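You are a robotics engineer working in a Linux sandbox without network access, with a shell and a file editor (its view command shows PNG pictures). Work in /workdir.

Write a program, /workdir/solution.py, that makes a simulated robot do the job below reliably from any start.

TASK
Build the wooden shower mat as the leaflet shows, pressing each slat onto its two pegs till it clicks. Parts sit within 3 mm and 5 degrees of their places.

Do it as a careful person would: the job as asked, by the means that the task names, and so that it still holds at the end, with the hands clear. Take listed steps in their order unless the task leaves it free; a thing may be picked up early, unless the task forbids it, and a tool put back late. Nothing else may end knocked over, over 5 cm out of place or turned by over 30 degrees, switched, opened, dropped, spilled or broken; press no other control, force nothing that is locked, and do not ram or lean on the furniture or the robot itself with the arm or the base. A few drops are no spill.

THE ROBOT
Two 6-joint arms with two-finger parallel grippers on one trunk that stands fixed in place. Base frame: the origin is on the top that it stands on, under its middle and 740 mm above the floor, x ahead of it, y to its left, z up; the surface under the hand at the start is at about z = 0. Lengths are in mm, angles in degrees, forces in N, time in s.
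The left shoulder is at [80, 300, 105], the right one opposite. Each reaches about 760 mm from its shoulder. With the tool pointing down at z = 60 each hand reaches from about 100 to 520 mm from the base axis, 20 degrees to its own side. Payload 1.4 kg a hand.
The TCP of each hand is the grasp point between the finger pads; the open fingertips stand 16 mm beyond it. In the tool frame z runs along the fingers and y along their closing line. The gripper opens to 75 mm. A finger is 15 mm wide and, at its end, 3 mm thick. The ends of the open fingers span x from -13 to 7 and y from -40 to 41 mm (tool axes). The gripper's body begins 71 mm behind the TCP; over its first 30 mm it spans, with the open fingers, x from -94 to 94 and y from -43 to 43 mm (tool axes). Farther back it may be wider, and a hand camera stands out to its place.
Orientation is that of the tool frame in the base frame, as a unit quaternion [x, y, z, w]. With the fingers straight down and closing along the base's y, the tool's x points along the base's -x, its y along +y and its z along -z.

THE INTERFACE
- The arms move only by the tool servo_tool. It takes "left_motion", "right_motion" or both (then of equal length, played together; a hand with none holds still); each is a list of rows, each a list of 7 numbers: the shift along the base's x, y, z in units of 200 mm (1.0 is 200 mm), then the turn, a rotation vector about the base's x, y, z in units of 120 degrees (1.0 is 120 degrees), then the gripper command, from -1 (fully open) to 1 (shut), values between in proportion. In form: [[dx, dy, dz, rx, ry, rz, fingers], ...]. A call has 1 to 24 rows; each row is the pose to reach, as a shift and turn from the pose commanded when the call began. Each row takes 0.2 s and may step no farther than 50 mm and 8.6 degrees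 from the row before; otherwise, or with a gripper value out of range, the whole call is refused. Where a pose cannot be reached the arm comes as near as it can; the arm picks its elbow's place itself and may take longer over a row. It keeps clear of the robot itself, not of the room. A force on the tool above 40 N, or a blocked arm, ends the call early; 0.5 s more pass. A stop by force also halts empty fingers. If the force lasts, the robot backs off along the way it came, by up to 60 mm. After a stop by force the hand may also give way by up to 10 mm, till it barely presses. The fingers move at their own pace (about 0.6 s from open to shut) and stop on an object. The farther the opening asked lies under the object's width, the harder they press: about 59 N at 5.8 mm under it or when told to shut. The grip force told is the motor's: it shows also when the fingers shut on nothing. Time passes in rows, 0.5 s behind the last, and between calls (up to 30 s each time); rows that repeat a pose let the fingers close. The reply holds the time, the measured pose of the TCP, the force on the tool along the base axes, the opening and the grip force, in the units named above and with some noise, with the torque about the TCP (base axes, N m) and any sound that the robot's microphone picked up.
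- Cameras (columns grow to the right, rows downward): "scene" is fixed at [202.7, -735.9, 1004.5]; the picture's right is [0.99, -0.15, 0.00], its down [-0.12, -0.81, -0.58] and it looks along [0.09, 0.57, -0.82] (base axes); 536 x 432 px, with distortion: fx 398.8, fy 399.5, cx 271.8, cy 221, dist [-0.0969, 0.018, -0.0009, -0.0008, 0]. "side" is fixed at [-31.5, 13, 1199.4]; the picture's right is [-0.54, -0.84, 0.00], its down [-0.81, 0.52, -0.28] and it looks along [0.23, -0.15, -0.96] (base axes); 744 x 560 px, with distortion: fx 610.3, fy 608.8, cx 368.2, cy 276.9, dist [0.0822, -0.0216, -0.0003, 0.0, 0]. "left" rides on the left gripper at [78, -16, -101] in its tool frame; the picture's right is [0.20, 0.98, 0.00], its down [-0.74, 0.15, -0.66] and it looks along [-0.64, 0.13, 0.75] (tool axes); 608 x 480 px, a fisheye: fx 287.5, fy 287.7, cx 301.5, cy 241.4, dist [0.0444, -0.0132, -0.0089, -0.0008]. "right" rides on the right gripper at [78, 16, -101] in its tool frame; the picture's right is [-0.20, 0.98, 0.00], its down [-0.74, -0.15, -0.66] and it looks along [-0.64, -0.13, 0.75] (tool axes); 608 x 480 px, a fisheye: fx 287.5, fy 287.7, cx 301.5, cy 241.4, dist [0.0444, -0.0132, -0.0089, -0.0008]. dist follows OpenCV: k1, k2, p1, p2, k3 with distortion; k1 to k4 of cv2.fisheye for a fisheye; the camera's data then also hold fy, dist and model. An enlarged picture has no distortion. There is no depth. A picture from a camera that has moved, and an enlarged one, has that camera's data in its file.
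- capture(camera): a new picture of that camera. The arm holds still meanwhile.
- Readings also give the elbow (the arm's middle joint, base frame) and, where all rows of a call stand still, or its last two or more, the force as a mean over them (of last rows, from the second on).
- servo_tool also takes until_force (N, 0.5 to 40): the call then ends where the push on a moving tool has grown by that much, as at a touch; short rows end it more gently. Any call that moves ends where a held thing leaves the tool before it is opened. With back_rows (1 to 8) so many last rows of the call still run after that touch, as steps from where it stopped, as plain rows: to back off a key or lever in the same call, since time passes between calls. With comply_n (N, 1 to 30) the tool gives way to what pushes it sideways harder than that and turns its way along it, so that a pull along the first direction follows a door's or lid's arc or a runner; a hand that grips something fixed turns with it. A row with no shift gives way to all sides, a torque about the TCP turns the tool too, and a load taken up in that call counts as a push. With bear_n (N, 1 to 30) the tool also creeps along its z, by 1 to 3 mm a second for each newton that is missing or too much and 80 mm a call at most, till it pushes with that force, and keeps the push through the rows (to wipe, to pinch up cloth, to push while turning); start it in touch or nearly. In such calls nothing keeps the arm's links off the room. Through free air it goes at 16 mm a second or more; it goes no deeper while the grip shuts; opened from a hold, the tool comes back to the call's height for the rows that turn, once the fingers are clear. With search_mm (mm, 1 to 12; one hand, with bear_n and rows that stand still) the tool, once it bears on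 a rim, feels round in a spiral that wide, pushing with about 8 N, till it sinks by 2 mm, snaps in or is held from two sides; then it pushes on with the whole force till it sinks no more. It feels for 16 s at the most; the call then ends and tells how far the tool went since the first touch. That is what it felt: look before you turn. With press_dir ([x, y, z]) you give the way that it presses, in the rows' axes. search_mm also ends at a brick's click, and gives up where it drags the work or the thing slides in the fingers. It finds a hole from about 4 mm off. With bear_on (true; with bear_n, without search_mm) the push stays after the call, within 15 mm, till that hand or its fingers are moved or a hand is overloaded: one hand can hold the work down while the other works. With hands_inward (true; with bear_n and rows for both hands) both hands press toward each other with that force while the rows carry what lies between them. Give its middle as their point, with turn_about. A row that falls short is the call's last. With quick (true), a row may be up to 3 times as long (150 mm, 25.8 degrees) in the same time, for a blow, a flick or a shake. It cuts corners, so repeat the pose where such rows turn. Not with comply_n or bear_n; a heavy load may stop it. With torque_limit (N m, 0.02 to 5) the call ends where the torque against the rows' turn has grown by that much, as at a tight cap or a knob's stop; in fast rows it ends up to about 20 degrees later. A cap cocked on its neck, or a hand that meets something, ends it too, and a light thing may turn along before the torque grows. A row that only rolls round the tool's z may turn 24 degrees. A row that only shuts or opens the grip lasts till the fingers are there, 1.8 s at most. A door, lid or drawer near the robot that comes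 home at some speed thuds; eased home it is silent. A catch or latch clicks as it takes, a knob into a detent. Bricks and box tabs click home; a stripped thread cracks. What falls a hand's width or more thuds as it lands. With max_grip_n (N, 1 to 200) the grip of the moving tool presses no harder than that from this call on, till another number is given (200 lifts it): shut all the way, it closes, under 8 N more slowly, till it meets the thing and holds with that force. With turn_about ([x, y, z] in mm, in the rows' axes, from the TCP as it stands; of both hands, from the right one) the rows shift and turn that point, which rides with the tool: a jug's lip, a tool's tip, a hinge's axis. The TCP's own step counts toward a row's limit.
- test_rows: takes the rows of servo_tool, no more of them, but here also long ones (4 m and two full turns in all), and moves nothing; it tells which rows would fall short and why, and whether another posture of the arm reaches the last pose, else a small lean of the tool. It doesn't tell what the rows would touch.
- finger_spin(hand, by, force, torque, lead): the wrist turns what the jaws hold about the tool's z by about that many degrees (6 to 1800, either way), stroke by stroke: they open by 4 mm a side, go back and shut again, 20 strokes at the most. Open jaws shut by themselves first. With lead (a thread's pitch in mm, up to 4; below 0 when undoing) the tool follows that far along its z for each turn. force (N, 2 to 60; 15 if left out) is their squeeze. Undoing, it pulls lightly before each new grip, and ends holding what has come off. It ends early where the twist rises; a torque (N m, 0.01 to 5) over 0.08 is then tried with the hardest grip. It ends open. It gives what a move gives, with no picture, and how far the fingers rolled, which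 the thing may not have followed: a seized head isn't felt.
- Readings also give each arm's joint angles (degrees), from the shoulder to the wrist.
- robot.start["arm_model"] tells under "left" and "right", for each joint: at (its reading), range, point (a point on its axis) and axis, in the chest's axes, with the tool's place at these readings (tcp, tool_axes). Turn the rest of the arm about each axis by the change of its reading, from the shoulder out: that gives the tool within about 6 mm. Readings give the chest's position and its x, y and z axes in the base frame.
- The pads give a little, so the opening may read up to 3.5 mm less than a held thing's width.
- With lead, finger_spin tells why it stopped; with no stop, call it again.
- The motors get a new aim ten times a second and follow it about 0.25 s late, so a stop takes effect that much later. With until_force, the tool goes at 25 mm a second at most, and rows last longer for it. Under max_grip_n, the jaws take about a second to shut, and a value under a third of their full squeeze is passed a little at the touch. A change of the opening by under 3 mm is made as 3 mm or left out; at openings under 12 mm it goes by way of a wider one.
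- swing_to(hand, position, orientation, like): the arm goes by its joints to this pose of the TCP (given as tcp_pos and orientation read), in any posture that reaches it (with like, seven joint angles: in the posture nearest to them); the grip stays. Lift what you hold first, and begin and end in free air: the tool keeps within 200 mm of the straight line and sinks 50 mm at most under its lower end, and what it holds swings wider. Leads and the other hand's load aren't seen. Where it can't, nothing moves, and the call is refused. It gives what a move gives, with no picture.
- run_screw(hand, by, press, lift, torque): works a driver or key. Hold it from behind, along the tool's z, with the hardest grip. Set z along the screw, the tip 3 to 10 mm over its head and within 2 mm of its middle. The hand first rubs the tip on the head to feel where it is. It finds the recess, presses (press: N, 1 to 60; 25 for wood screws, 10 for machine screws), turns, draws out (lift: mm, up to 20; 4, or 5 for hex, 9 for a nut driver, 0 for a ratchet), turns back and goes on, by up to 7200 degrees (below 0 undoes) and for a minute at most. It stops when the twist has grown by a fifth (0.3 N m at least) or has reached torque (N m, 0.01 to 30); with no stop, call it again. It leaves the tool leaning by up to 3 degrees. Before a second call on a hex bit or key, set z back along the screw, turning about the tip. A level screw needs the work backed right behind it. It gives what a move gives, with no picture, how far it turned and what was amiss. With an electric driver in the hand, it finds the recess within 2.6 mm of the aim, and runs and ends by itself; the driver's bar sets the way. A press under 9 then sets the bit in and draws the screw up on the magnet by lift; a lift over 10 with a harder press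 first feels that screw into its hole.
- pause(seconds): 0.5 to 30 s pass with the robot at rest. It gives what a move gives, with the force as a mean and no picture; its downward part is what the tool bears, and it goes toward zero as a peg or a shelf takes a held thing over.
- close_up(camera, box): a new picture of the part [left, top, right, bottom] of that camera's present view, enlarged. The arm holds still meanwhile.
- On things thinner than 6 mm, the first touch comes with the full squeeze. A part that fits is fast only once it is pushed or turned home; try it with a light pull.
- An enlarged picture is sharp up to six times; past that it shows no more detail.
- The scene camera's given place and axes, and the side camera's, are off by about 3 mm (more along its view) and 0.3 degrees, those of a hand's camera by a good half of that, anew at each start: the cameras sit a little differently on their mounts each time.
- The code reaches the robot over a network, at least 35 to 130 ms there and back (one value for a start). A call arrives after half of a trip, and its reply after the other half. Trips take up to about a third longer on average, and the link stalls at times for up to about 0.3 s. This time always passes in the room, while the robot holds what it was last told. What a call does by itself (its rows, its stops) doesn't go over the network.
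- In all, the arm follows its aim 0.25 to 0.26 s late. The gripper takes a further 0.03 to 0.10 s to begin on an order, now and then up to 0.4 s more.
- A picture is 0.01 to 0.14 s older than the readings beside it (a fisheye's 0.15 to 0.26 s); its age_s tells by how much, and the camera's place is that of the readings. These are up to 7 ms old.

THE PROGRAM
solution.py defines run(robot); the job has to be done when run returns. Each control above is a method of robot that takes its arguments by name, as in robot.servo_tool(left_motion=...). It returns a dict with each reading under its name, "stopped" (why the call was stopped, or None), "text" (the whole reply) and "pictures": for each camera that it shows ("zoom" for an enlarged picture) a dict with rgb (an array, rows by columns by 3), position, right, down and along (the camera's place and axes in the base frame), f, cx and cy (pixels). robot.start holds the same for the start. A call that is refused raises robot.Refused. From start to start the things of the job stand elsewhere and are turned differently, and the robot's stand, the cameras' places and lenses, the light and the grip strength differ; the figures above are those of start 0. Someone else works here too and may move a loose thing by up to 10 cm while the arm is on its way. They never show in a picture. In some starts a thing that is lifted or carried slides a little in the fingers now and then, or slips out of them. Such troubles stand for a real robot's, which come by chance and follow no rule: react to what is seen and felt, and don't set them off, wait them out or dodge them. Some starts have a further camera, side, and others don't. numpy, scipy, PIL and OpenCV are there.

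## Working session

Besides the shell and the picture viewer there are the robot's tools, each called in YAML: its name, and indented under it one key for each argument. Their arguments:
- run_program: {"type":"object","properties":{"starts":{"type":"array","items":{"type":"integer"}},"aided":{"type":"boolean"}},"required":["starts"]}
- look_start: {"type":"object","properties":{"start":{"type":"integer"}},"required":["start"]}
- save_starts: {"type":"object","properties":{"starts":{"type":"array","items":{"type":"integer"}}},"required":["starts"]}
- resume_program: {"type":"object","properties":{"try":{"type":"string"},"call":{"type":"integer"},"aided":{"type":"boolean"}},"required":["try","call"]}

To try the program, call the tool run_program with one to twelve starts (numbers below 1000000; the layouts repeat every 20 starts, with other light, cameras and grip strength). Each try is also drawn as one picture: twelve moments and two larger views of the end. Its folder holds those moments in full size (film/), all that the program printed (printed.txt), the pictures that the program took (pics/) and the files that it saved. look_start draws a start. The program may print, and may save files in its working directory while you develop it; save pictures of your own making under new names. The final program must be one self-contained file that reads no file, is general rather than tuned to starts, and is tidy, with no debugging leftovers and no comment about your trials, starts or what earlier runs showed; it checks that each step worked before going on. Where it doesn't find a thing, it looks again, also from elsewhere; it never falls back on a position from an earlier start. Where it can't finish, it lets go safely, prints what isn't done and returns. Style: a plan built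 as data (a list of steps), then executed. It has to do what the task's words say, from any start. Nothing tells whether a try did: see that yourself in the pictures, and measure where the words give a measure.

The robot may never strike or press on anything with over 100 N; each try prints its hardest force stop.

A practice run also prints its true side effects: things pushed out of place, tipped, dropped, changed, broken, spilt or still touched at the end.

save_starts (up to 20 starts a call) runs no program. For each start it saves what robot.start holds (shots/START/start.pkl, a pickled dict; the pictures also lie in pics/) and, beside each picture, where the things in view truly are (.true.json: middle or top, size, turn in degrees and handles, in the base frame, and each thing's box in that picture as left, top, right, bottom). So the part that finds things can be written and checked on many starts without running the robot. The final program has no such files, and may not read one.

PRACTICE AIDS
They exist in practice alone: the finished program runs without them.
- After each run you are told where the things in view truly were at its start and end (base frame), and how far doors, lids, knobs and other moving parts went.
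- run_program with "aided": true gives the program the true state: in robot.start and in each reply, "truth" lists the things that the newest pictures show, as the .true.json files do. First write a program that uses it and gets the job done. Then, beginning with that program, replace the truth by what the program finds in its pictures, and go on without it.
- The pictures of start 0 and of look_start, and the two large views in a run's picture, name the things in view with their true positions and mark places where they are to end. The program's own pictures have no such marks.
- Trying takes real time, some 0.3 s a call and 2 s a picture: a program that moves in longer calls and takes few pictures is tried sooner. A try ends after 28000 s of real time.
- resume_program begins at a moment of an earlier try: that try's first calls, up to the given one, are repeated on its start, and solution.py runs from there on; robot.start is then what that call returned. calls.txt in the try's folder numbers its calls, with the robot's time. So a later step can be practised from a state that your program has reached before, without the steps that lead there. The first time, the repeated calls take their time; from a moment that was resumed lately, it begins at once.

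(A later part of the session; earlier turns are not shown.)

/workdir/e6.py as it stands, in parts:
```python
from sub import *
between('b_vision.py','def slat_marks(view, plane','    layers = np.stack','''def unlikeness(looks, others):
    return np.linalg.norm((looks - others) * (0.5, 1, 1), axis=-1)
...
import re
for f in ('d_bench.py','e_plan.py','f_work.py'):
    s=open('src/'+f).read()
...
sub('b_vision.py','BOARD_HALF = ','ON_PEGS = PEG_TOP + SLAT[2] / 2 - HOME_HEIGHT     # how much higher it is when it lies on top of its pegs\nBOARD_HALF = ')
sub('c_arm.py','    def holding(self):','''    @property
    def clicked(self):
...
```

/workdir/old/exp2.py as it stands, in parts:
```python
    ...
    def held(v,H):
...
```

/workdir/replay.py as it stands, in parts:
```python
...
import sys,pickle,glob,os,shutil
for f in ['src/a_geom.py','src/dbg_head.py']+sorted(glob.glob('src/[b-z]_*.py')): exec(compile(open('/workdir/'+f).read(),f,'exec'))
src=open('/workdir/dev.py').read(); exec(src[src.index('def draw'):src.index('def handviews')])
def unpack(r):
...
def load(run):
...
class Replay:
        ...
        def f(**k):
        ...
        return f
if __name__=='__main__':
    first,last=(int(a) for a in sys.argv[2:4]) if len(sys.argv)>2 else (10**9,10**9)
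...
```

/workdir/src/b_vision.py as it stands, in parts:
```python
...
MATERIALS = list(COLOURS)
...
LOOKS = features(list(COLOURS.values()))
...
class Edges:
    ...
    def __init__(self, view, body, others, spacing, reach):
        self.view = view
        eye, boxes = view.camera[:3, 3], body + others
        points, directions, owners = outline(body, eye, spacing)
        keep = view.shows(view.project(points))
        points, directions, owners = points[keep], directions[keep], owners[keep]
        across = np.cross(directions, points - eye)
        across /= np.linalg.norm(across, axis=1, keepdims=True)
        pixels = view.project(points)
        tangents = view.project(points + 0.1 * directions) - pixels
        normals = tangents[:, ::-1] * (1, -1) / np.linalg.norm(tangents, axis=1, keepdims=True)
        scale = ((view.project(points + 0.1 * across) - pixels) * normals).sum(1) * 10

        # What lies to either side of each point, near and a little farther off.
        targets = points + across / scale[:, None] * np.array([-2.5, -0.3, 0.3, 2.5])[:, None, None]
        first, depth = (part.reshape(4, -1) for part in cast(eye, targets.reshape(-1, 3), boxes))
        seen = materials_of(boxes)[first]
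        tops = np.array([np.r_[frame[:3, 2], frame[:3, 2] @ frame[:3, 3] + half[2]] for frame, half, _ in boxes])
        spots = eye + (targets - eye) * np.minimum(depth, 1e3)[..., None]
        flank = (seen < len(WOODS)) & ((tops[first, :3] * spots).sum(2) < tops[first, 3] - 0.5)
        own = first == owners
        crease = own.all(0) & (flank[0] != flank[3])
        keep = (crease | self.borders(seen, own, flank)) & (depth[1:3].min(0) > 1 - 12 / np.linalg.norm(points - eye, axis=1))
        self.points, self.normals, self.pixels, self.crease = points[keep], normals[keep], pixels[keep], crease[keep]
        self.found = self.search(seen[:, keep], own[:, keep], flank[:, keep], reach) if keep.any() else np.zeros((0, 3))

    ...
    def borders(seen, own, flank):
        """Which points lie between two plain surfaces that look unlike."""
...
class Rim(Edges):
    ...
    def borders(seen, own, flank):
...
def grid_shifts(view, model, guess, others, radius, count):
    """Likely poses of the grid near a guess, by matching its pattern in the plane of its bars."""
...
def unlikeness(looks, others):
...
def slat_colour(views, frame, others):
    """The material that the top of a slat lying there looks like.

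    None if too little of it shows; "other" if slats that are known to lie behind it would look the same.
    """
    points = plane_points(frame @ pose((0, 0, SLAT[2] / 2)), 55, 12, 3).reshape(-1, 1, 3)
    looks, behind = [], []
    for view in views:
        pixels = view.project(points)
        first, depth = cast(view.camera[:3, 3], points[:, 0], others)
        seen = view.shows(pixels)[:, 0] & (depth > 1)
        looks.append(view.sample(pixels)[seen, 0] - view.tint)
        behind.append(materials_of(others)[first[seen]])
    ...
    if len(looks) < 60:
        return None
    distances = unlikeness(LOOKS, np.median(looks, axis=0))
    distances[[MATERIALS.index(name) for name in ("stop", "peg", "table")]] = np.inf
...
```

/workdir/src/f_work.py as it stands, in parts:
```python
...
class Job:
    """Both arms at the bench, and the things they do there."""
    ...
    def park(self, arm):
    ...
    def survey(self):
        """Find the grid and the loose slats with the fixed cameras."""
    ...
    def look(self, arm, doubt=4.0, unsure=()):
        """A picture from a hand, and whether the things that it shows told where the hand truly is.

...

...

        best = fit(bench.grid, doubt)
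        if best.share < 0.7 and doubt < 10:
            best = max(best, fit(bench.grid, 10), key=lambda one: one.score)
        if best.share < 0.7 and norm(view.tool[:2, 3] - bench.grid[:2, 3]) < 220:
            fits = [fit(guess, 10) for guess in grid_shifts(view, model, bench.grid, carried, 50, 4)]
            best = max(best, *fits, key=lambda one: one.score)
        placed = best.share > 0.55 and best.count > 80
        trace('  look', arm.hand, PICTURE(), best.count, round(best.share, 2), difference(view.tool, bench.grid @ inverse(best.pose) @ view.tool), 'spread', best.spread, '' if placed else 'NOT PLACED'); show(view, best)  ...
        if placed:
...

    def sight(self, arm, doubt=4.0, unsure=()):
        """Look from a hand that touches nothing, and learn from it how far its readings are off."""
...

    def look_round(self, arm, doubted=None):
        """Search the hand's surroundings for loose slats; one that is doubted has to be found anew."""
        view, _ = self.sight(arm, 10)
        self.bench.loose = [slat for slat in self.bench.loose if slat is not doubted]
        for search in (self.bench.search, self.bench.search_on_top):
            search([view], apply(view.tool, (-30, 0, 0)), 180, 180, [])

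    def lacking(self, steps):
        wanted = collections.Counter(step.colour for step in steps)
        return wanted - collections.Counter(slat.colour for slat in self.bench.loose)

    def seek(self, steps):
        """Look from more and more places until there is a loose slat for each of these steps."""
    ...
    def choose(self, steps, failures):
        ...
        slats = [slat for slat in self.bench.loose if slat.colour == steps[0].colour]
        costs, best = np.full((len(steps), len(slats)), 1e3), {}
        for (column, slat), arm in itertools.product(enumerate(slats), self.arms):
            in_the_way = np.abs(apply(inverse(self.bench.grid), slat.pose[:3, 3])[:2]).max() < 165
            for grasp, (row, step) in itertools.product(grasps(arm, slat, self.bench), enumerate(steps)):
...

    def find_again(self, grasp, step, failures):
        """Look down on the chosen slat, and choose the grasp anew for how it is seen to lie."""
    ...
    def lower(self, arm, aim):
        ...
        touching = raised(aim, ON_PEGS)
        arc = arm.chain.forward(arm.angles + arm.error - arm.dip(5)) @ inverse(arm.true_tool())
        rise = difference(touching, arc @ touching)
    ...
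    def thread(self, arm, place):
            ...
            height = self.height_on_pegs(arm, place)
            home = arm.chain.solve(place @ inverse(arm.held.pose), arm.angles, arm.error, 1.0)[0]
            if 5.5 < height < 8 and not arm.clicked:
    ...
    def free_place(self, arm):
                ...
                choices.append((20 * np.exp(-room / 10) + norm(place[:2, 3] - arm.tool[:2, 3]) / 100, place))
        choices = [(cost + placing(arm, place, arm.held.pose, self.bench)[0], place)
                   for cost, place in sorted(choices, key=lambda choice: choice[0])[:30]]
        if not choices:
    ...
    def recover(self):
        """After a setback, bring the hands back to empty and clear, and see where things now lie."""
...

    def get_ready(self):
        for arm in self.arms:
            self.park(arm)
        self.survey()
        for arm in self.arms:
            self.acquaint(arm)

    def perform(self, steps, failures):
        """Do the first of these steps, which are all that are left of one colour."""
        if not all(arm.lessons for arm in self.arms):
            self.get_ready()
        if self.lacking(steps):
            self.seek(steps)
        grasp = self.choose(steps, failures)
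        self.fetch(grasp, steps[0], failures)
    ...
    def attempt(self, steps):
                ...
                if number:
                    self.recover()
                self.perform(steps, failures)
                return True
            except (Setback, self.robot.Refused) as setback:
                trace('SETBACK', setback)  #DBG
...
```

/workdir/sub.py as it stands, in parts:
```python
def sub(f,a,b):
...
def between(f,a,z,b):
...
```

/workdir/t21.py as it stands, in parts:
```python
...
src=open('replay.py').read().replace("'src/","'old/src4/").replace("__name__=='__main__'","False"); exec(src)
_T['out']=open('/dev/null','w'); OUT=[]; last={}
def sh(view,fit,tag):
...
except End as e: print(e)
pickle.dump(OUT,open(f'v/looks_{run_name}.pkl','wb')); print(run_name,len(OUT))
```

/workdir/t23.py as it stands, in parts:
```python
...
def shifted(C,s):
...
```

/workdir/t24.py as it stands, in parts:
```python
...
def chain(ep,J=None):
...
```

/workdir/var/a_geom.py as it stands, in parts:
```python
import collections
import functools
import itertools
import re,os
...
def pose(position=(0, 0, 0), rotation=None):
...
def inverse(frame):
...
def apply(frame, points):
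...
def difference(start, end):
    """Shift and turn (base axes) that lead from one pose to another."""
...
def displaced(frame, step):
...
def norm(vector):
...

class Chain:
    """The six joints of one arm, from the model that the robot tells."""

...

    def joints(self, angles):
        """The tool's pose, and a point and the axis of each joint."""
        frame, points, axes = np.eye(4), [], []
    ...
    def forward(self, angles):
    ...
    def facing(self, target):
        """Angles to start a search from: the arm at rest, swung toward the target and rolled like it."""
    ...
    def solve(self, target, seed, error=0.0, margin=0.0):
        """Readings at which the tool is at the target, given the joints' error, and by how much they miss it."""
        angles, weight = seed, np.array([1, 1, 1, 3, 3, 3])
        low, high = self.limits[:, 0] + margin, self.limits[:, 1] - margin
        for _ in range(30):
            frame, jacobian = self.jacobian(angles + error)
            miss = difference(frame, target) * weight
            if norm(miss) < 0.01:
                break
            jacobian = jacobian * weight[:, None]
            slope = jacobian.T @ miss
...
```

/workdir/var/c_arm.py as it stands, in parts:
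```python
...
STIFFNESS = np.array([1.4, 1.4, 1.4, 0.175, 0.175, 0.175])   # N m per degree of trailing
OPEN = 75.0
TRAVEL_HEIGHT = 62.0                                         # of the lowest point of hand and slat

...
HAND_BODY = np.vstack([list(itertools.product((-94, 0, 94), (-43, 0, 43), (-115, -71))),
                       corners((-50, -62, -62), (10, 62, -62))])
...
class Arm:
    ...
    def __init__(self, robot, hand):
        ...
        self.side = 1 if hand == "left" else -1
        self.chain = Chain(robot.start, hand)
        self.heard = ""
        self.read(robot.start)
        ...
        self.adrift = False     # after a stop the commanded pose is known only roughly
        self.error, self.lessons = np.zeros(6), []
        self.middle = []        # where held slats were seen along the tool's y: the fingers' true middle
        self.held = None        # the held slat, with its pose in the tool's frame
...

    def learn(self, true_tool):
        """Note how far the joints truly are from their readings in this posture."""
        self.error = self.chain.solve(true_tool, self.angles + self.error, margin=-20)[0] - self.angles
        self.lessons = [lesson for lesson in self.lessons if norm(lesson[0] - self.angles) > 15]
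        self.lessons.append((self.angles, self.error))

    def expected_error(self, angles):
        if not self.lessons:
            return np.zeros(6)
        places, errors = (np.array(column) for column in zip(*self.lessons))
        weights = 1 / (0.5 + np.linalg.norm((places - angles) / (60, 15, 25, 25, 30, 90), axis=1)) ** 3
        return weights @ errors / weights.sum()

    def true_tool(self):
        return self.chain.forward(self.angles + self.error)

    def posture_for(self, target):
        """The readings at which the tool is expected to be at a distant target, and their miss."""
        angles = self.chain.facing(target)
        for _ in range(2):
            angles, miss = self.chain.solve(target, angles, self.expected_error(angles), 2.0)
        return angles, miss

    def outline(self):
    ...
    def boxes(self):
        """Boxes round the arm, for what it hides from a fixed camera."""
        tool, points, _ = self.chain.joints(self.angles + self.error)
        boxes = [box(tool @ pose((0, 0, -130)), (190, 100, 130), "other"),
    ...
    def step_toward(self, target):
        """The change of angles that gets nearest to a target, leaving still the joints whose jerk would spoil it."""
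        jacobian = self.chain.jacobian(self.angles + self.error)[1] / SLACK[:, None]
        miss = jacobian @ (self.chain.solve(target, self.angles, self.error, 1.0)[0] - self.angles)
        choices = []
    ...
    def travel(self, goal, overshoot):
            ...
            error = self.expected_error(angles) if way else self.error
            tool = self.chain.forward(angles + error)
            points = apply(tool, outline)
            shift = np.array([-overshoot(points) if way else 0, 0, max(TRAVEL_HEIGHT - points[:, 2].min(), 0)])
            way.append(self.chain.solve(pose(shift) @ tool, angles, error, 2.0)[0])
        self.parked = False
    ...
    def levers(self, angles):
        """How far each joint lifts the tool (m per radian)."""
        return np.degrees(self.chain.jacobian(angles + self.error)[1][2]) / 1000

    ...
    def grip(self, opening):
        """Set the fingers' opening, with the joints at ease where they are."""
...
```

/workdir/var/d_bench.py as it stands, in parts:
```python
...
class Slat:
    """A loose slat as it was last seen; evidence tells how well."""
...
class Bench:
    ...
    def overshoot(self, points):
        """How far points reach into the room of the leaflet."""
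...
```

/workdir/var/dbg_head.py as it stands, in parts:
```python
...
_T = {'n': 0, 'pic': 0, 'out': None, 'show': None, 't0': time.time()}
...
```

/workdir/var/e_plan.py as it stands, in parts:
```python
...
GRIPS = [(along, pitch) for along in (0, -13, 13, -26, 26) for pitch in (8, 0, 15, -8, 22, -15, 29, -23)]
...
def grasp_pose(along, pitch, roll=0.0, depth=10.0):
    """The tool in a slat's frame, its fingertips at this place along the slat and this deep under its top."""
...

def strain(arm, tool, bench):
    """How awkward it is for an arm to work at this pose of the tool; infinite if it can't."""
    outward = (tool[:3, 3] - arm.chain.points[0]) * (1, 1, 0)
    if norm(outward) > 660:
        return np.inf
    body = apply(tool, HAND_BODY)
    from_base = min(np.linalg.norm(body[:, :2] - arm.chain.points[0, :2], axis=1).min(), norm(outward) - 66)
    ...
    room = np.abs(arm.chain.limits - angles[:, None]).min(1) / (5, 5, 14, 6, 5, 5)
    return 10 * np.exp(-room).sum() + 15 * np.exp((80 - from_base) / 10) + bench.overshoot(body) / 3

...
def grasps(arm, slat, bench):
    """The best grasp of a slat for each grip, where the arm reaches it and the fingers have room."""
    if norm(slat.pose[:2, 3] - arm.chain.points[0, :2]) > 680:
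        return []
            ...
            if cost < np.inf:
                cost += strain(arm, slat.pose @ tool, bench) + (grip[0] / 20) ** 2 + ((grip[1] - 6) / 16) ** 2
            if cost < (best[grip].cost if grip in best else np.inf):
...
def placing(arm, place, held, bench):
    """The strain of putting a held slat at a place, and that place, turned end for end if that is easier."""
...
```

```bash
cd /workdir && (time python t17.py src > v/t17_before.txt 2>&1 &) ; cp -r src old/src5 && python - <<'P'
from sub import *
sub('a_geom.py','import collections\nimport functools','import collections\nimport copy\nimport functools')
sub('a_geom.py','''    def joints(self, angles):
''','''    def shifted(self, shift):
        other = copy.copy(self)
        other.points, other.tool = self.points + shift, pose(shift) @ self.tool
        return other

    def joints(self, angles):
''')
sub('a_geom.py','''class Chain:
''','''LEVERAGE = np.array([1, 1, 1, 3, 3, 3])     # a turn of one degree counts like a shift of three mm


class Chain:
''')
sub('a_geom.py','''        angles, weight = seed, np.array([1, 1, 1, 3, 3, 3])
        low, high''','''        angles, low, high''')
sub('a_geom.py','angles, low, high = self.limits[:, 0] + margin','angles, low, high = seed, self.limits[:, 0] + margin')
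sub('a_geom.py','miss = difference(frame, target) * weight','miss = difference(frame, target) * LEVERAGE')
sub('a_geom.py','jacobian = jacobian * weight[:, None]','jacobian = jacobian * LEVERAGE[:, None]')

sub('c_arm.py','''        self.chain = Chain(robot.start, hand)
''','''        self.chain = self.body = Chain(robot.start, hand)       # as the robot reckons it, and where it truly stands
''')
sub('c_arm.py','''        self.error, self.lessons = np.zeros(6), []
''','''        self.lessons = []       # the joints' readings in some postures, and where the tool truly was
        self.errors = []        # how far the joints were from their readings in each of them
        self.error = np.zeros(6)
''')
between('c_arm.py','    def learn(self, true_tool):','    def true_tool(self):','''    def learn(self, true_tool):
        """Note where the tool truly is, and explain all such lessons by the arm's stand and the joints' errors."""
        self.lessons = [lesson for lesson in self.lessons if norm(lesson[0] - self.angles) > 15]
        self.lessons.append((self.angles, true_tool))
        effects, misses = [], []
        for angles, tool in self.lessons:
            read, jacobian = self.chain.jacobian(angles)
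            effects.append(np.hstack([np.eye(6, 3) * STAND_DOUBT, jacobian * JOINT_DOUBT]) * LEVERAGE[:, None])
            misses.append(difference(read, tool) * LEVERAGE)
        effects = np.vstack(effects)
        causes = np.linalg.solve(effects.T @ effects + 4 * np.eye(9), effects.T @ np.concatenate(misses))
        self.body = self.chain.shifted(causes[:3] * STAND_DOUBT)
        self.errors = [self.body.solve(tool, angles, margin=-20)[0] - angles for angles, tool in self.lessons]
        self.error = self.errors[-1]

    def expected_error(self, angles):
        if not self.lessons:
            return np.zeros(6)
        places = np.array([place for place, _ in self.lessons])
        weights = 1 / (0.5 + np.linalg.norm((places - angles) / (60, 15, 25, 25, 30, 90), axis=1)) ** 3
        return weights @ np.array(self.errors) / weights.sum()

''')
sub('c_arm.py','''OPEN = 75.0
''','''STAND_DOUBT, JOINT_DOUBT = np.array([8.0, 3.0, 2.0]), 1.5    # how far an arm's foot and its joints may be off
OPEN = 75.0
''')
sub('c_arm.py','return self.chain.forward(self.angles + self.error)','return self.body.forward(self.angles + self.error)')
sub('c_arm.py','angles = self.chain.facing(target)','angles = self.body.facing(target)')
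sub('c_arm.py','angles, miss = self.chain.solve(target','angles, miss = self.body.solve(target')
sub('c_arm.py','tool, points, _ = self.chain.joints(','tool, points, _ = self.body.joints(')
sub('c_arm.py','jacobian = self.chain.jacobian(self.angles + self.error)','jacobian = self.body.jacobian(self.angles + self.error)')
sub('c_arm.py','(self.chain.solve(target, self.angles','(self.body.solve(target, self.angles')
sub('c_arm.py','tool = self.chain.forward(angles + error)','tool = self.body.forward(angles + error)')
sub('c_arm.py','way.append(self.chain.solve(','way.append(self.body.solve(')
sub('c_arm.py','np.degrees(self.chain.jacobian(angles + self.error)','np.degrees(self.body.jacobian(angles + self.error)')
sub('f_work.py','arc = arm.chain.forward(','arc = arm.body.forward(')
sub('f_work.py','home = arm.chain.solve(','home = arm.body.solve(')
sub('e_plan.py','''    outward = (tool[:3, 3] - arm.chain.points[0]) * (1, 1, 0)
''','''    foot = arm.body.points[0, :2]
    outward = np.r_[tool[:2, 3] - foot, 0]
''')
between('e_plan.py','    body = apply(tool, HAND_BODY)','        return np.inf\n    angles','''    hand = apply(tool, HAND_BODY)
    from_foot = min(np.linalg.norm(hand[:, :2] - foot, axis=1).min(), norm(outward) - 66)
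    if from_foot < 76 or hand[:, 2].min() < 42 or norm(tool[:2, 3] - foot * (1, -1)) < 260:
''')
sub('e_plan.py','np.exp((80 - from_base) / 10) + bench.overshoot(body)','np.exp((80 - from_foot) / 10) + bench.overshoot(hand)')
sub('e_plan.py','arm.chain.points[0, :2]) > 680','arm.body.points[0, :2]) > 680')
sub('e_plan.py','cost += strain(arm, slat.pose @ tool, bench) + (grip[0] / 20) ** 2 + ((grip[1] - 6) / 16) ** 2',
 'cost += strain(arm, slat.pose @ tool, bench) + grip_cost(*grip)')
sub('e_plan.py','''def strain(arm''','''def grip_cost(along, pitch):
    """A slat is pressed home best from straight above its middle, where the camera also sees both its ends."""
    return (along / 20) ** 2 + 3 * (along > 20) + ((pitch - 6) / 16) ** 2


def strain(arm''')
sub('b_vision.py','''        keep = (crease | self.borders(seen, own, flank)) & (depth[1:3].min(0) > 1 - 12 / np.linalg.norm(points - eye, axis=1))
''','''        in_front = depth[1:3].min(0) > 1 - 12 / np.linalg.norm(points - eye, axis=1)
        keep = (crease | self.borders(seen, own, flank)) & in_front
''')
P
sleep 150; cat v/t17_before.txt
```

```text
0 grid [-1.4  1.9] 12 mean [-1.5  1.7 -0.3] sd [0.5 0.5 0.7] 
    left 2093/0.91 1682/0.94 515/0.96    right 2081/0.91 2188/0.95 1120/0.94
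    hands 12 mean [-1.3  1.7 -0.6] sd [0.4 0.4 0.9] 
1 grid [-1.1  0.1] 12 mean [-1.   0.3 -0.3] sd [0.7 0.5 0.9] 
    left 2047/0.91 1957/0.93 914/0.84    right 2021/0.92 1903/0.9 826/0.92
    hands 12 mean [-0.8  0.  -0.8] sd [0.8 0.8 1.3] 
2 grid [-0.6 -3. ] 12 mean [-0.9 -2.9 -0.4] sd [0.6 0.5 0.8] 
    left 2106/0.92 1996/0.97 844/0.93    right 2009/0.92 1837/0.95 938/0.87
    hands 12 mean [-0.8 -2.9 -0.4] sd [0.6 0.6 0.9] 
5 grid [0.8 0.4] 12 mean [ 0.5  0.1 -0.2] sd [0.5 0.3 0.4] 
    left 2134/0.89 1994/0.96 512/0.84    right 2363/0.95 2394/0.98 1009/0.96
    hands 12 mean [ 1.   0.3 -0.9] sd [0.6 0.7 0.8] 
6 grid [3.1 2.5] 12 mean [ 2.8  2.3 -0.2] sd [1.3 0.5 1. ] 
    left 1955/0.85 1887/0.94 409/0.83    right 2301/0.95 2268/0.96 956/0.93
    hands 12 mean [ 2.8  2.1 -0.6] sd [1.5 0.7 1.2] 
9 grid [-1.8  2.3] 12 mean [-2.1  2.3 -0.3] sd [0.6 1.  0.7] 
    left 2083/0.91 1938/0.93 518/0.79    right 1982/0.9 1895/0.95 731/0.86
    hands 12 mean [-1.8  2.3 -0.4] sd [1.  0.9 0.7] 
10 grid [2.9 0.2] 12 mean [ 2.7  0.2 -0.5] sd [0.6 0.2 0.7] 
    left 1922/0.9 1671/0.96 345/0.93    right 2365/0.97 2291/0.95 1392/0.98
    hands 12 mean [ 3.1  0.1 -1.1] sd [0.7 0.6 1. ] o/o[-24.   5.  -2.]e80
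11 grid [1.4 3.1] 12 mean [ 1.4  3.2 -0.9] sd [0.4 0.4 0.9] 
    left 2085/0.89 2323/0.92 1278/0.91    right 1802/0.89 1623/0.96 408/0.94
    hands 12 mean [ 1.5  3.3 -1.1] sd [0.6 0.6 0.7] 
12 grid [-6.4 -2.1] 12 mean [-6.4 -2.  -0.3] sd [0.7 0.4 0.4] o/o[-8. -3.  0.]e314 o/o[-8. -2. -0.]e343 b/b[-8. -2. -1.]e364 c/c[-8. -2. -0.]e350
    left 2014/0.84 1876/0.88 533/0.85    right 2042/0.88 1947/0.9 806/0.92
    hands 12 mean [-6.1 -2.3 -0.5] sd [1.  0.4 0.8] c/c[-8. -2. -0.]e350 b/b[-8. -2. -1.]e159 o/o[-8. -1. -1.]e137 o/o[-11.  -0.   0.]e87 b/b[-9. -2. -1.]e128
17 grid [2.  5.4] 12 mean [ 1.6  5.3 -0.3] sd [0.5 0.5 0.5] 
    left 1902/0.85 1903/0.93 879/0.87    right 2060/0.89 2064/0.97 792/0.95
    hands 12 mean [ 1.5  5.3 -0.8] sd [2.3 0.6 1.1] 
18 grid [ 1.4 -1.3] 12 mean [ 1.  -1.4 -0.1] sd [0.5 0.4 0.5] 
    left 2011/0.84 1810/0.85 820/0.89    right 2007/0.85 1716/0.92 655/0.94
    hands 12 mean [ 1.1 -1.3 -0.7] sd [2.  0.4 1.1] 
real	1m57.896s
user	2m0.800s
sys	0m0.748s
```

```bash
cd /workdir && python - <<'P'
from sub import *
between('f_work.py','        best = fit(bench.grid, doubt)\n','        placed = best.share','''        best = fit(bench.grid, doubt)
        if best.share < 0.75:
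            guesses = [pose(shift) @ bench.grid for shift in np.vstack([np.zeros(3), 10 * np.eye(3), -10 * np.eye(3)])]
            if norm(view.tool[:2, 3] - bench.grid[:2, 3]) < 220:
                guesses += grid_shifts(view, model, bench.grid, carried, 50, 4)
            for farther in (fit(guess, 10) for guess in guesses):
                best = farther if farther.score > 1.1 * best.score else best
''')
between('f_work.py','    def look_round(self','    def lacking','''    def look_round(self, arm, doubted=None):
        """Search the hand's surroundings for loose slats; one that is doubted has to be found anew."""
        view, placed = self.sight(arm, 10)
        self.bench.loose = [slat for slat in self.bench.loose if slat is not doubted]
        if doubted and not placed:
            view, placed = self.sight(arm, 10)
        if placed:
            for search in (self.bench.search, self.bench.search_on_top):
                search([view], apply(view.tool, (-30, 0, 0)), 180, 180, [])

''')
sub('f_work.py','''        costs, best = np.full((len(steps), len(slats)), 1e3), {}
''','''        costs, best = np.full((len(steps), len(slats)), 1e3), {}
        costs[0] = 1e5
''')
sub('f_work.py','''        choices = [(cost + placing(arm, place, arm.held.pose, self.bench)[0], place)
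                   for cost, place''','''        holds = (arm.held.pose, inverse(grasp_pose(*GRIPS[0])))
        choices = [(cost + sum(placing(arm, place, hold, self.bench)[0] for hold in holds), place)
                   for cost, place''')
sub('f_work.py','''    def get_ready(self):
        for arm in self.arms:
            self.park(arm)
        self.survey()
''','''    def get_ready(self):
        """Find out afresh where everything is."""
        for arm in self.arms:
            self.park(arm)
        self.bench.loose = []
        self.survey()
''')
sub('f_work.py','''                    self.recover()
                self.perform''','''                    self.recover()
                if number % 3 == 2 or not all(arm.lessons for arm in self.arms):
                    self.get_ready()
                self.perform''')
sub('f_work.py','''        if not all(arm.lessons for arm in self.arms):
            self.get_ready()
        if self.lacking(steps):
            self.seek(steps)
''','''        self.seek(steps)
''')
between('b_vision.py','    distances = unlikeness(LOOKS, np.median','XXXX','') if False else None
s=open('/workdir/src/b_vision.py').read()
i=s.index('    distances = unlikeness(LOOKS, np.median')
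s=s[:i]+'''    shares = np.bincount(np.concatenate(behind), minlength=len(MATERIALS)) / len(looks)
    distances = unlikeness(LOOKS, np.median(looks, axis=0))
    for index in map(MATERIALS.index, ("stop", "peg", "table")):
        distances[index] *= 1.5 if shares[index] > 0.75 else np.inf
    return "other" if shares[distances.argmin()] > 0.75 or distances.min() > 0.4 else MATERIALS[distances.argmin()]
'''
s=s.replace('"other" if slats that are known to lie behind it would look the same','"other" if what is known to lie behind it would look the same')
open('/workdir/src/b_vision.py','w').write(s)
P
(python t17.py src > v/t17_after.txt 2>&1 &); python replay.py 013_start35 53 54; grep -v '  send\|    step' v/replay.txt | cut -c1-330 | tail -22; sleep 100; cat v/t17_after.txt | grep -v "^    left"
```

```text
diverged at 28: servo_tool / capture
   7 grid by scene (array([371. , 106.6,   0. ]), np.float64(-0.24630357593621957))
  10 grid by side (array([370. , 105.4,  -0. ]), np.float64(0.2378672777359225))
  10   loose b 452,321,19 y0 t2 e356 | b 289,396,20 y0 t2 e301 | c 289,320,20 y180 t2 e376 | c 522,529,21 y98 t1 e201 | o 528,402,19 y176 t2 e289 | o 288,501,19 y46 t1 e274
  10   loose b 317,-287,19 y18 t2 e209 | b 454,-186,20 y0 t0 e323 | b 452,321,19 y0 t2 e356 | b 289,396,20 y0 t2 e301 | c 454,-109,19 y0 t1 e266 | c 289,320,20 y180 t2 e376 | c 522,529,21 y98 t1 e201 | o 492,-259,19 y163 t2 e303 | o 291,-110,20 y1 t0 e231 | o 528,402,19 y176 t2 e289 | o 288,501,19 y46 t1 e274
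  10   loose b 317,-287,19 y18 t2 e209 | b 454,-186,20 y0 t0 e323 | b 452,321,19 y0 t2 e356 | b 289,396,20 y0 t2 e301 | c 454,-109,19 y0 t1 e266 | c 289,320,20 y180 t2 e376 | c 522,529,21 y98 t1 e201 | o 492,-259,19 y163 t2 e303 | o 291,-110,20 y1 t0 e231 | o 528,402,19 y176 t2 e289 | o 288,501,19 y46 t1 e274
  10   on top cream b 317,-287,19 y18 t2 e209 | b 454,-186,20 y0 t0 e323 | b 452,321,19 y0 t2 e356 | b 289,396,20 y0 t2 e301 | c 454,-109,19 y0 t1 e266 | c 289,320,20 y180 t2 e376 | c 522,529,21 y98 t1 e201 | o 492,-259,19 y163 t2 e303 | o 291,-110,20 y1 t0 e231 | o 528,402,19 y176 t2 e289 | o 288,501,19 y46 t1 e274
  10   on top cream b 317,-287,19 y18 t2 e209 | b 454,-186,20 y0 t0 e323 | b 452,321,19 y0 t2 e356 | b 289,396,20 y0 t2 e301 | c 236,-181,19 y13 t1 e133 | c 454,-109,19 y0 t1 e266 | c 289,320,20 y180 t2 e376 | c 522,529,21 y98 t1 e201 | o 492,-259,19 y163 t2 e303 | o 291,-110,20 y1 t0 e231 | o 528,402,19 y176 t2 e289 | o 288,501
  13   look left c13 2348 0.92 [-4.1 -6.7  2.7 -4.1 -4.1  2.9] spread [0.2 0.1 0.1 0.  0.1 0. ] 
  19   look right c19 2164 0.93 [ 1.2 -3.9  0.6 -0.5  0.4  3.8] spread [0.2 0.1 0.1 0.  0.1 0. ] 
  24   look left c24 1657 0.92 [ 0.   4.7  3.6  0.1 -0.2  0. ] spread [0.1 0.1 0.1 0.  0.1 0. ] 
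  24   loose b 317,-287,19 y18 t2 e209 | b 454,-186,20 y0 t0 e323 | b 453,321,19 y0 t1 e149 | b 289,397,18 y180 t1 e128 | c 236,-181,19 y13 t1 e133 | c 454,-109,19 y0 t1 e266 | c 289,320,19 y0 t0 e190 | c 522,529,21 y98 t1 e201 | o 492,-259,19 y163 t2 e303 | o 291,-110,20 y1 t0 e231 | o 528,402,19 y176 t2 e289 | o 288,505,17 y46
  24 grasp left (0, 8) 58 1.2 [289.3 320.3  19.2] middle []
0 grid [-1.4  1.9] 12 mean [-1.5  1.7 -0.3] sd [0.5 0.5 0.7] 
    hands 12 mean [-1.3  1.7 -0.6] sd [0.4 0.4 0.9] 
1 grid [-1.1  0.1] 12 mean [-1.   0.3 -0.3] sd [0.7 0.5 0.9] 
    hands 12 mean [-0.8  0.  -0.8] sd [0.8 0.8 1.3] 
2 grid [-0.6 -3. ] 12 mean [-0.9 -2.9 -0.4] sd [0.6 0.5 0.8] 
    hands 12 mean [-0.8 -2.9 -0.4] sd [0.6 0.6 0.9] 
5 grid [0.8 0.4] 12 mean [ 0.5  0.1 -0.2] sd [0.5 0.3 0.4] 
    hands 12 mean [ 1.   0.3 -0.9] sd [0.6 0.7 0.8] 
6 grid [3.1 2.5] 12 mean [ 2.8  2.3 -0.2] sd [1.3 0.5 1. ] 
    hands 12 mean [ 2.8  2.1 -0.6] sd [1.5 0.7 1.2] 
9 grid [-1.8  2.3] 12 mean [-2.1  2.3 -0.3] sd [0.6 1.  0.7] 
    hands 12 mean [-1.8  2.3 -0.4] sd [1.  0.9 0.7] 
10 grid [2.9 0.2] 12 mean [ 2.7  0.2 -0.5] sd [0.6 0.2 0.7] 
    hands 12 mean [ 3.1  0.1 -1.1] sd [0.7 0.6 1. ] o/o[-24.   5.  -2.]e80
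11 grid [1.4 3.1] 12 mean [ 1.4  3.2 -0.9] sd [0.4 0.4 0.9] 
    hands 12 mean [ 1.5  3.3 -1.1] sd [0.6 0.6 0.7] 
12 grid [-6.4 -2.1] 12 mean [-6.4 -2.  -0.3] sd [0.7 0.4 0.4] o/o[-8. -3.  0.]e314 o/o[-8. -2. -0.]e343 b/b[-8. -2. -1.]e364 c/c[-8. -2. -0.]e350
    hands 12 mean [-6.1 -2.3 -0.5] sd [1.1 0.4 0.8] c/c[-8. -2. -0.]e350 b/b[-8. -2. -1.]e159 o/o[-8. -1. -1.]e137 o/o[-11.  -0.   0.]e87 b/b[-9. -2. -1.]e128
17 grid [2.  5.4] 12 mean [ 1.6  5.3 -0.3] sd [0.5 0.5 0.5] 
    hands 12 mean [ 1.5  5.3 -0.8] sd [2.3 0.6 1.1] 
18 grid [ 1.4 -1.3] 12 mean [ 1.  -1.4 -0.1] sd [0.5 0.4 0.5] 
    hands 12 mean [ 1.1 -1.3 -0.7] sd [2.  0.4 1.1] 
```

```bash
cd /workdir && cat > t27.py <<'P'
"""look() on logged pictures with the first guess spoiled: t27.py RUN [n...]"""
import sys,types; run_name=sys.argv[1]; ns=[int(a) for a in sys.argv[2:]]; sys.argv=sys.argv[:1]
exec(open('replay.py').read().replace("__name__=='__main__'","False"))
_T['out']=open('/dev/null','w'); last={}
_T['show']=lambda view,fit,tag:last.update(fit=fit)
log=load(run_name); st=unpack(log[0][2]); L=pickle.load(open(f'v/looks_{run_name}.pkl','rb'))
rb=types.SimpleNamespace(start=st); J=Job(rb); rng=np.random.default_rng(0)
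for o in L:
    if (ns and o['n'] not in ns) or (not ns and 'find_again' not in o['caller'] and 'look_round' not in o['caller']): continue
    A=J.arms[o['hand']=='right']; B=J.bench; B.grid=o['grid']; B.seated=o['seated']; B.loose=[Slat(*s) for s in o['loose']]
    A.tool,A.gap,A.held=o['read'],o['gap'],None; rb.capture=lambda **k:unpack(log[o['n']][2]); out=[]
    ref=None
    for k in range(6):
        d=np.r_[rng.normal(size=3)*8,rng.normal(size=3)*1.2]*(k>0)
        A.true_tool=lambda:displaced(o['before'] if ref is None else ref,d); t=time.time()
        view,placed=J.look(A,10); f=last['fit']
        if ref is None: ref=view.tool; out.append(f"{difference(o['before'],ref)} {f.count}/{f.share:.2f}")
        else: out.append(f"{norm(d[:3]):.0f}>{norm(difference(ref,view.tool)[:3]):.1f}({f.share:.2f})")
    print(o['n'],o['hand'],o['true'][:2,3],*out,round(time.time()-t,1),flush=True)
P
python t27.py 013_start35 53 & python t27.py 013_start29; wait; python t27.py 013_start38 & python t27.py 013_start32 > v/x.txt; wait; cat v/x.txt
```

```text
24 left [494.2 378.7] [-5.3  9.9 -5.  -0.3 -0.2  0.1] 330/0.76 14>0.0(0.76) 21>0.1(0.77) 9>0.0(0.77) 9>0.0(0.78) 8>0.0(0.77) 0.1
63 left [457.5 456.5] [1.9 4.7 0.7 0.4 2.1 0.8] 173/0.78 13>0.5(0.77) 18>0.3(0.75) 11>0.2(0.77) 17>0.9(0.76) 17>0.5(0.76) 0.1
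99 right [ 291.7 -279.1] [ 2.   2.6  1.5  0.7 -0.3 -0.2] 1150/0.93 16>0.0(0.94) 12>0.0(0.94) 13>0.0(0.94) 12>0.1(0.94) 11>0.0(0.94) 0.1
53 left [518.9 525.2] [-13.3   6.5 -10.1  -2.5  -1.2  -1.7] 168/0.64 14>2.1(0.66) 21>3.9(0.62) 9>0.1(0.64) 9>2.6(0.64) 8>4.0(0.62) 0.5
129 right [ 448.7 -204.7] [-2.1  4.6  2.4  0.7 -0.  -0.2] 822/0.91 14>0.0(0.91) 9>0.0(0.91) 12>0.0(0.91) 11>0.0(0.91) 21>0.0(0.91) 1.3
166 right [ 295.8 -191. ] [-2.5 -0.2 -0.7 -0.5  0.2  0.5] 1038/0.91 7>0.0(0.91) 10>0.0(0.91) 15>0.0(0.91) 17>0.0(0.91) 13>0.0(0.91) 0.1
193 right [ 234.9 -442.1] [ 2.8  2.8  0.1  0.8 -0.6  0.2] 558/0.88 12>0.0(0.88) 9>0.0(0.88) 8>0.1(0.88) 8>0.0(0.88) 20>0.1(0.88) 0.1
229 left [451.3 286.3] [-3.5 -4.2  1.4  0.7 -1.1  1. ] 423/0.73 9>2.4(0.76) 10>2.4(0.76) 20>2.5(0.76) 13>2.8(0.74) 21>2.4(0.77) 0.1
282 left [242.  460.5] [-5.8 13.2  3.7 -0.5 -1.3  0.3] 1098/0.88 21>0.1(0.88) 8>0.0(0.87) 24>0.0(0.87) 12>0.0(0.88) 24>0.0(0.87) 0.2
315 left [450.7 219. ] [-1.8 -0.5  0.9  0.3  0.   0.4] 427/0.78 9>0.1(0.78) 12>0.0(0.79) 5>0.0(0.78) 16>0.0(0.78) 10>0.0(0.78) 0.1
343 right [ 389.9 -435.1] [ 1.7  8.8  2.6  0.6 -0.2  0.4] 275/0.93 13>0.0(0.94) 13>0.1(0.93) 12>0.0(0.93) 19>0.0(0.94) 12>0.0(0.94) 0.1
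385 left [223.1 259.4] [ 0.8 -0.4  5.3 -0.  -1.1  0. ] 549/0.95 8>0.0(0.95) 15>0.1(0.95) 13>0.0(0.95) 11>0.1(0.95) 8>0.1(0.95) 0.1
426 right [ 530.3 -300.9] [ 0.5  1.8  1.7  0.8  0.3 -0.1] 652/0.92 23>0.0(0.91) 3>0.0(0.91) 7>0.0(0.91) 18>0.0(0.91) 13>0.0(0.91) 0.1
31 left [240.9 226.7] [-0.9 -4.3 -6.5 -0.1 -0.2  0.2] 1341/0.89 14>0.0(0.89) 21>0.0(0.89) 9>0.0(0.89) 9>0.0(0.89) 8>0.0(0.89) 0.1
37 right [ 243.1 -230.8] [ 4.  -1.  -0.  -0.  -0.3 -0.1] 1973/0.97 13>0.0(0.97) 18>0.0(0.97) 11>0.0(0.97) 17>0.0(0.97) 17>0.0(0.97) 0.2
42 left [230.  419.7] [  0.1 -10.9  -0.3  -1.    0.3   0.2] 845/0.91 16>0.1(0.91) 12>0.2(0.90) 13>0.1(0.91) 12>0.1(0.91) 11>0.2(0.90) 0.1
46 right [ 238.1 -426.8] [ 7.8  3.   0.3  0.3 -0.3 -0.4] 810/0.94 14>0.1(0.93) 9>0.1(0.94) 12>0.0(0.93) 11>0.1(0.93) 21>0.2(0.93) 0.1
50 left [383.3 390.2] [ 1.5 -8.1  0.8 -0.6 -0.3  0. ] 461/0.88 7>0.1(0.88) 10>0.1(0.88) 15>0.2(0.87) 17>0.1(0.88) 13>0.2(0.87) 0.1
52 left [414.6 353.2] [-3.9 -1.1  0.2  0.3  0.5  0.4] 525/0.92 12>0.0(0.91) 9>0.0(0.91) 8>0.0(0.92) 8>0.0(0.92) 20>0.0(0.91) 0.1
87 left [299.7 212.8] [ 1.4  1.9  0.   0.6  0.1 -0. ] 1400/0.88 9>0.7(0.87) 10>0.7(0.87) 20>0.0(0.88) 13>0.0(0.88) 21>0.7(0.88) 0.2
121 right [ 295.1 -288.8] [ 1.2 -0.2 -1.3  0.2 -0.4 -0. ] 940/0.87 21>0.0(0.87) 8>0.0(0.87) 24>0.0(0.87) 12>0.0(0.87) 24>0.0(0.87) 0.9
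156 right [ 458.9 -215.5] [ 1.1  4.9  2.2  0.4 -0.  -0.3] 853/0.83 9>0.0(0.83) 12>0.0(0.83) 5>0.0(0.83) 16>0.0(0.83) 10>0.0(0.83) 0.1
193 right [ 454.1 -368. ] [ 3.   3.6 -1.7  0.7 -0.7  0.7] 401/0.89 13>0.0(0.89) 13>0.0(0.89) 12>0.1(0.89) 19>0.1(0.89) 12>0.1(0.89) 0.1
226 right [ 478.2 -285.5] [ 1.8  3.7 -0.3  0.1 -0.5  0.6] 426/0.88 8>0.0(0.87) 15>0.3(0.87) 13>0.3(0.87) 11>0.0(0.87) 8>0.0(0.88) 0.1
260 left [238.  395.8] [-0.1 -3.8 -3.8 -1.  -0.1  0.1] 625/0.87 23>0.1(0.87) 3>0.0(0.87) 7>0.0(0.87) 18>0.0(0.87) 13>0.0(0.87) 0.1
292 left [460.3 284.8] [-0.  -2.8  1.1  0.1  0.6 -0.5] 512/0.78 7>0.1(0.78) 14>0.1(0.78) 8>0.1(0.78) 12>0.9(0.81) 15>0.9(0.81) 0.1
328 left [458.9 211. ] [-1.1 -0.6  0.1  0.5  0.9  0.4] 523/0.85 12>0.0(0.85) 15>0.0(0.85) 13>0.0(0.85) 11>0.0(0.85) 15>0.0(0.85) 0.1
364 left [300.1 288.2] [-0.4 -1.1  1.8  0.2  0.3  0.1] 470/0.77 5>2.0(0.74) 26>0.0(0.77) 9>2.0(0.74) 13>2.0(0.74) 14>0.0(0.76) 0.1
406 right [ 406.4 -439.7] [ 3.2  2.7  4.5 -0.7 -0.2 -1. ] 290/0.81 7>0.5(0.81) 11>0.3(0.81) 11>0.3(0.82) 12>0.9(0.82) 11>0.4(0.81) 0.1
438 right [ 236.4 -207.6] [ 3.4 -2.8 -0.4 -0.9 -0.9  0.1] 563/0.82 3>0.1(0.82) 16>0.1(0.81) 10>0.1(0.81) 14>0.0(0.81) 13>0.1(0.82) 0.1
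24 left [397.  373.4] [-2.8  0.9  0.  -0.2  0.   0.4] 528/0.86 14>0.0(0.86) 21>0.1(0.86) 9>0.0(0.86) 9>0.0(0.86) 8>0.0(0.86) 0.1
55 left [252.9 219.5] [-0.3 -0.3  0.5  0.1 -0.   0. ] 1442/0.89 13>0.0(0.89) 18>0.0(0.89) 11>0.0(0.89) 17>0.0(0.89) 17>0.0(0.89) 1.1
92 right [ 261.5 -273.3] [ 5.2  6.5 -2.2  0.1 -0.7 -0.2] 1063/0.93 16>0.0(0.93) 12>0.0(0.93) 13>0.0(0.93) 12>0.0(0.93) 11>0.0(0.93) 0.1
132 right [ 401.1 -201.3] [ 0.7 11.3  1.7  0.7  0.1  0. ] 800/0.82 14>0.0(0.82) 9>0.0(0.82) 12>0.0(0.82) 11>0.0(0.82) 21>0.0(0.82) 1.4
166 right [ 424.1 -417.3] [12.  18.6  2.7  0.7 -0.1  0.2] 262/0.67 7>0.2(0.67) 10>0.2(0.68) 15>0.3(0.67) 17>0.3(0.67) 13>0.1(0.67) 0.6
207 right [ 232.4 -212.9] [-1.2 -4.1 -2.1 -0.1  0.1  0.5] 933/0.82 12>0.0(0.82) 9>0.0(0.83) 8>0.0(0.83) 8>0.0(0.82) 20>0.0(0.82) 0.2
247 left [232.9 403.5] [-5.6  0.4 -0.4 -0.9  0.1 -0.4] 322/0.79 9>0.0(0.79) 10>0.0(0.79) 20>0.1(0.79) 13>0.0(0.79) 21>0.1(0.79) 0.1
280 left [403.  295.1] [-0.4 -1.4  0.8 -0.1  0.1 -0.2] 587/0.89 21>0.1(0.89) 8>0.0(0.90) 24>0.0(0.89) 12>0.0(0.90) 24>0.0(0.89) 0.7
309 left [403.  219.7] [-1.3 -0.6 -0.7  0.6 -0.5  0.7] 549/0.88 9>0.0(0.88) 12>0.0(0.88) 5>0.0(0.88) 16>0.0(0.88) 10>0.0(0.88) 0.1
339 left [390.  453.5] [-0.2  1.5 -0.1  0.1  0.1  0.2] 225/0.91 13>0.1(0.93) 13>0.0(0.91) 12>0.0(0.91) 19>0.1(0.91) 12>0.1(0.93) 0.1
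372 right [ 289.5 -405.1] [ 4.4 15.5  1.   0.8 -0.2  0.3] 192/0.56 8>0.1(0.63) 15>0.1(0.62) 13>0.2(0.56) 11>0.1(0.57) 8>1.5(0.62) 0.5
407 right [ 432.9 -298.6] [ 2.3  3.4  3.1  1.  -0.3  0.3] 454/0.97 23>0.0(0.97) 3>0.0(0.97) 7>0.0(0.97) 18>0.0(0.97) 13>0.0(0.97) 0.1
```

```bash
cd /workdir && sed -i 's|^        if ref is None: ref=view.tool;|        if ref is None and ns: cv2.imwrite(f"v/l_{run_name[9:]}_{o[chr(110)]}.png",draw(f.edges[0].view,f))\n        if ref is None: ref=view.tool;|' t27.py && python t27.py 013_start35 53; python t27.py 013_start32 166 372 339; sed -n '/def draw/,/def handviews/p' dev.py; python - <<'P'
import cv2,numpy as np
I=[cv2.imread(f'/workdir/v/l_{n}.png') for n in ('35_53','32_166','32_372','32_339')]
I=[cv2.resize(i,(760,600)) for i in I]
cv2.imwrite('/workdir/v/a.png',np.vstack([np.hstack(I[:2]),np.hstack(I[2:])]))
P
```

```text
53 left [518.9 525.2] [-13.3   6.5 -10.1  -2.5  -1.2  -1.7] 168/0.64 14>2.1(0.66) 21>3.9(0.62) 9>0.1(0.64) 9>2.6(0.64) 8>4.0(0.62) 0.5
166 right [ 424.1 -417.3] [12.  18.6  2.7  0.7 -0.1  0.2] 262/0.67 14>0.3(0.67) 21>0.1(0.67) 9>0.3(0.67) 9>0.2(0.67) 8>0.2(0.67) 0.6
339 left [390.  453.5] [-0.2  1.5 -0.1  0.1  0.1  0.2] 225/0.91 13>0.1(0.93) 18>0.1(0.93) 11>0.1(0.91) 17>0.1(0.92) 17>0.1(0.92) 0.1
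372 right [ 289.5 -405.1] [ 4.4 15.5  1.   0.8 -0.2  0.3] 192/0.56 16>0.3(0.57) 12>1.9(0.57) 13>0.2(0.56) 12>0.1(0.57) 11>0.1(0.57) 0.5
def draw(view,fit,k=0,z=2,gamma=0.7):
    im=(255*(view.rgb/255.)**gamma).astype(np.uint8)[:,:,::-1].copy()
    im[view.clear==0]=(im[view.clear==0]*0.7).astype(np.uint8)+np.uint8([50,0,0])
    im=cv2.resize(im,None,fx=z,fy=z,interpolation=cv2.INTER_CUBIC)
    for f in (fit if isinstance(fit,list) else [fit]):
        e=f.edges[k]; n0=sum(len(x.points) for x in f.edges[:k]); m=f.misses[n0:n0+len(e.points)]
        for p,a in zip(e.pixels,m):
            c=(0,255,0) if abs(a)<0.7 else (0,255,255) if abs(a)<1.5 else (0,0,255)
            cv2.circle(im,(int(round((p[0]+.5)*z-.5)),int(round((p[1]+.5)*z-.5))),1,c,-1)
    return im
def handviews(log,hand):
```

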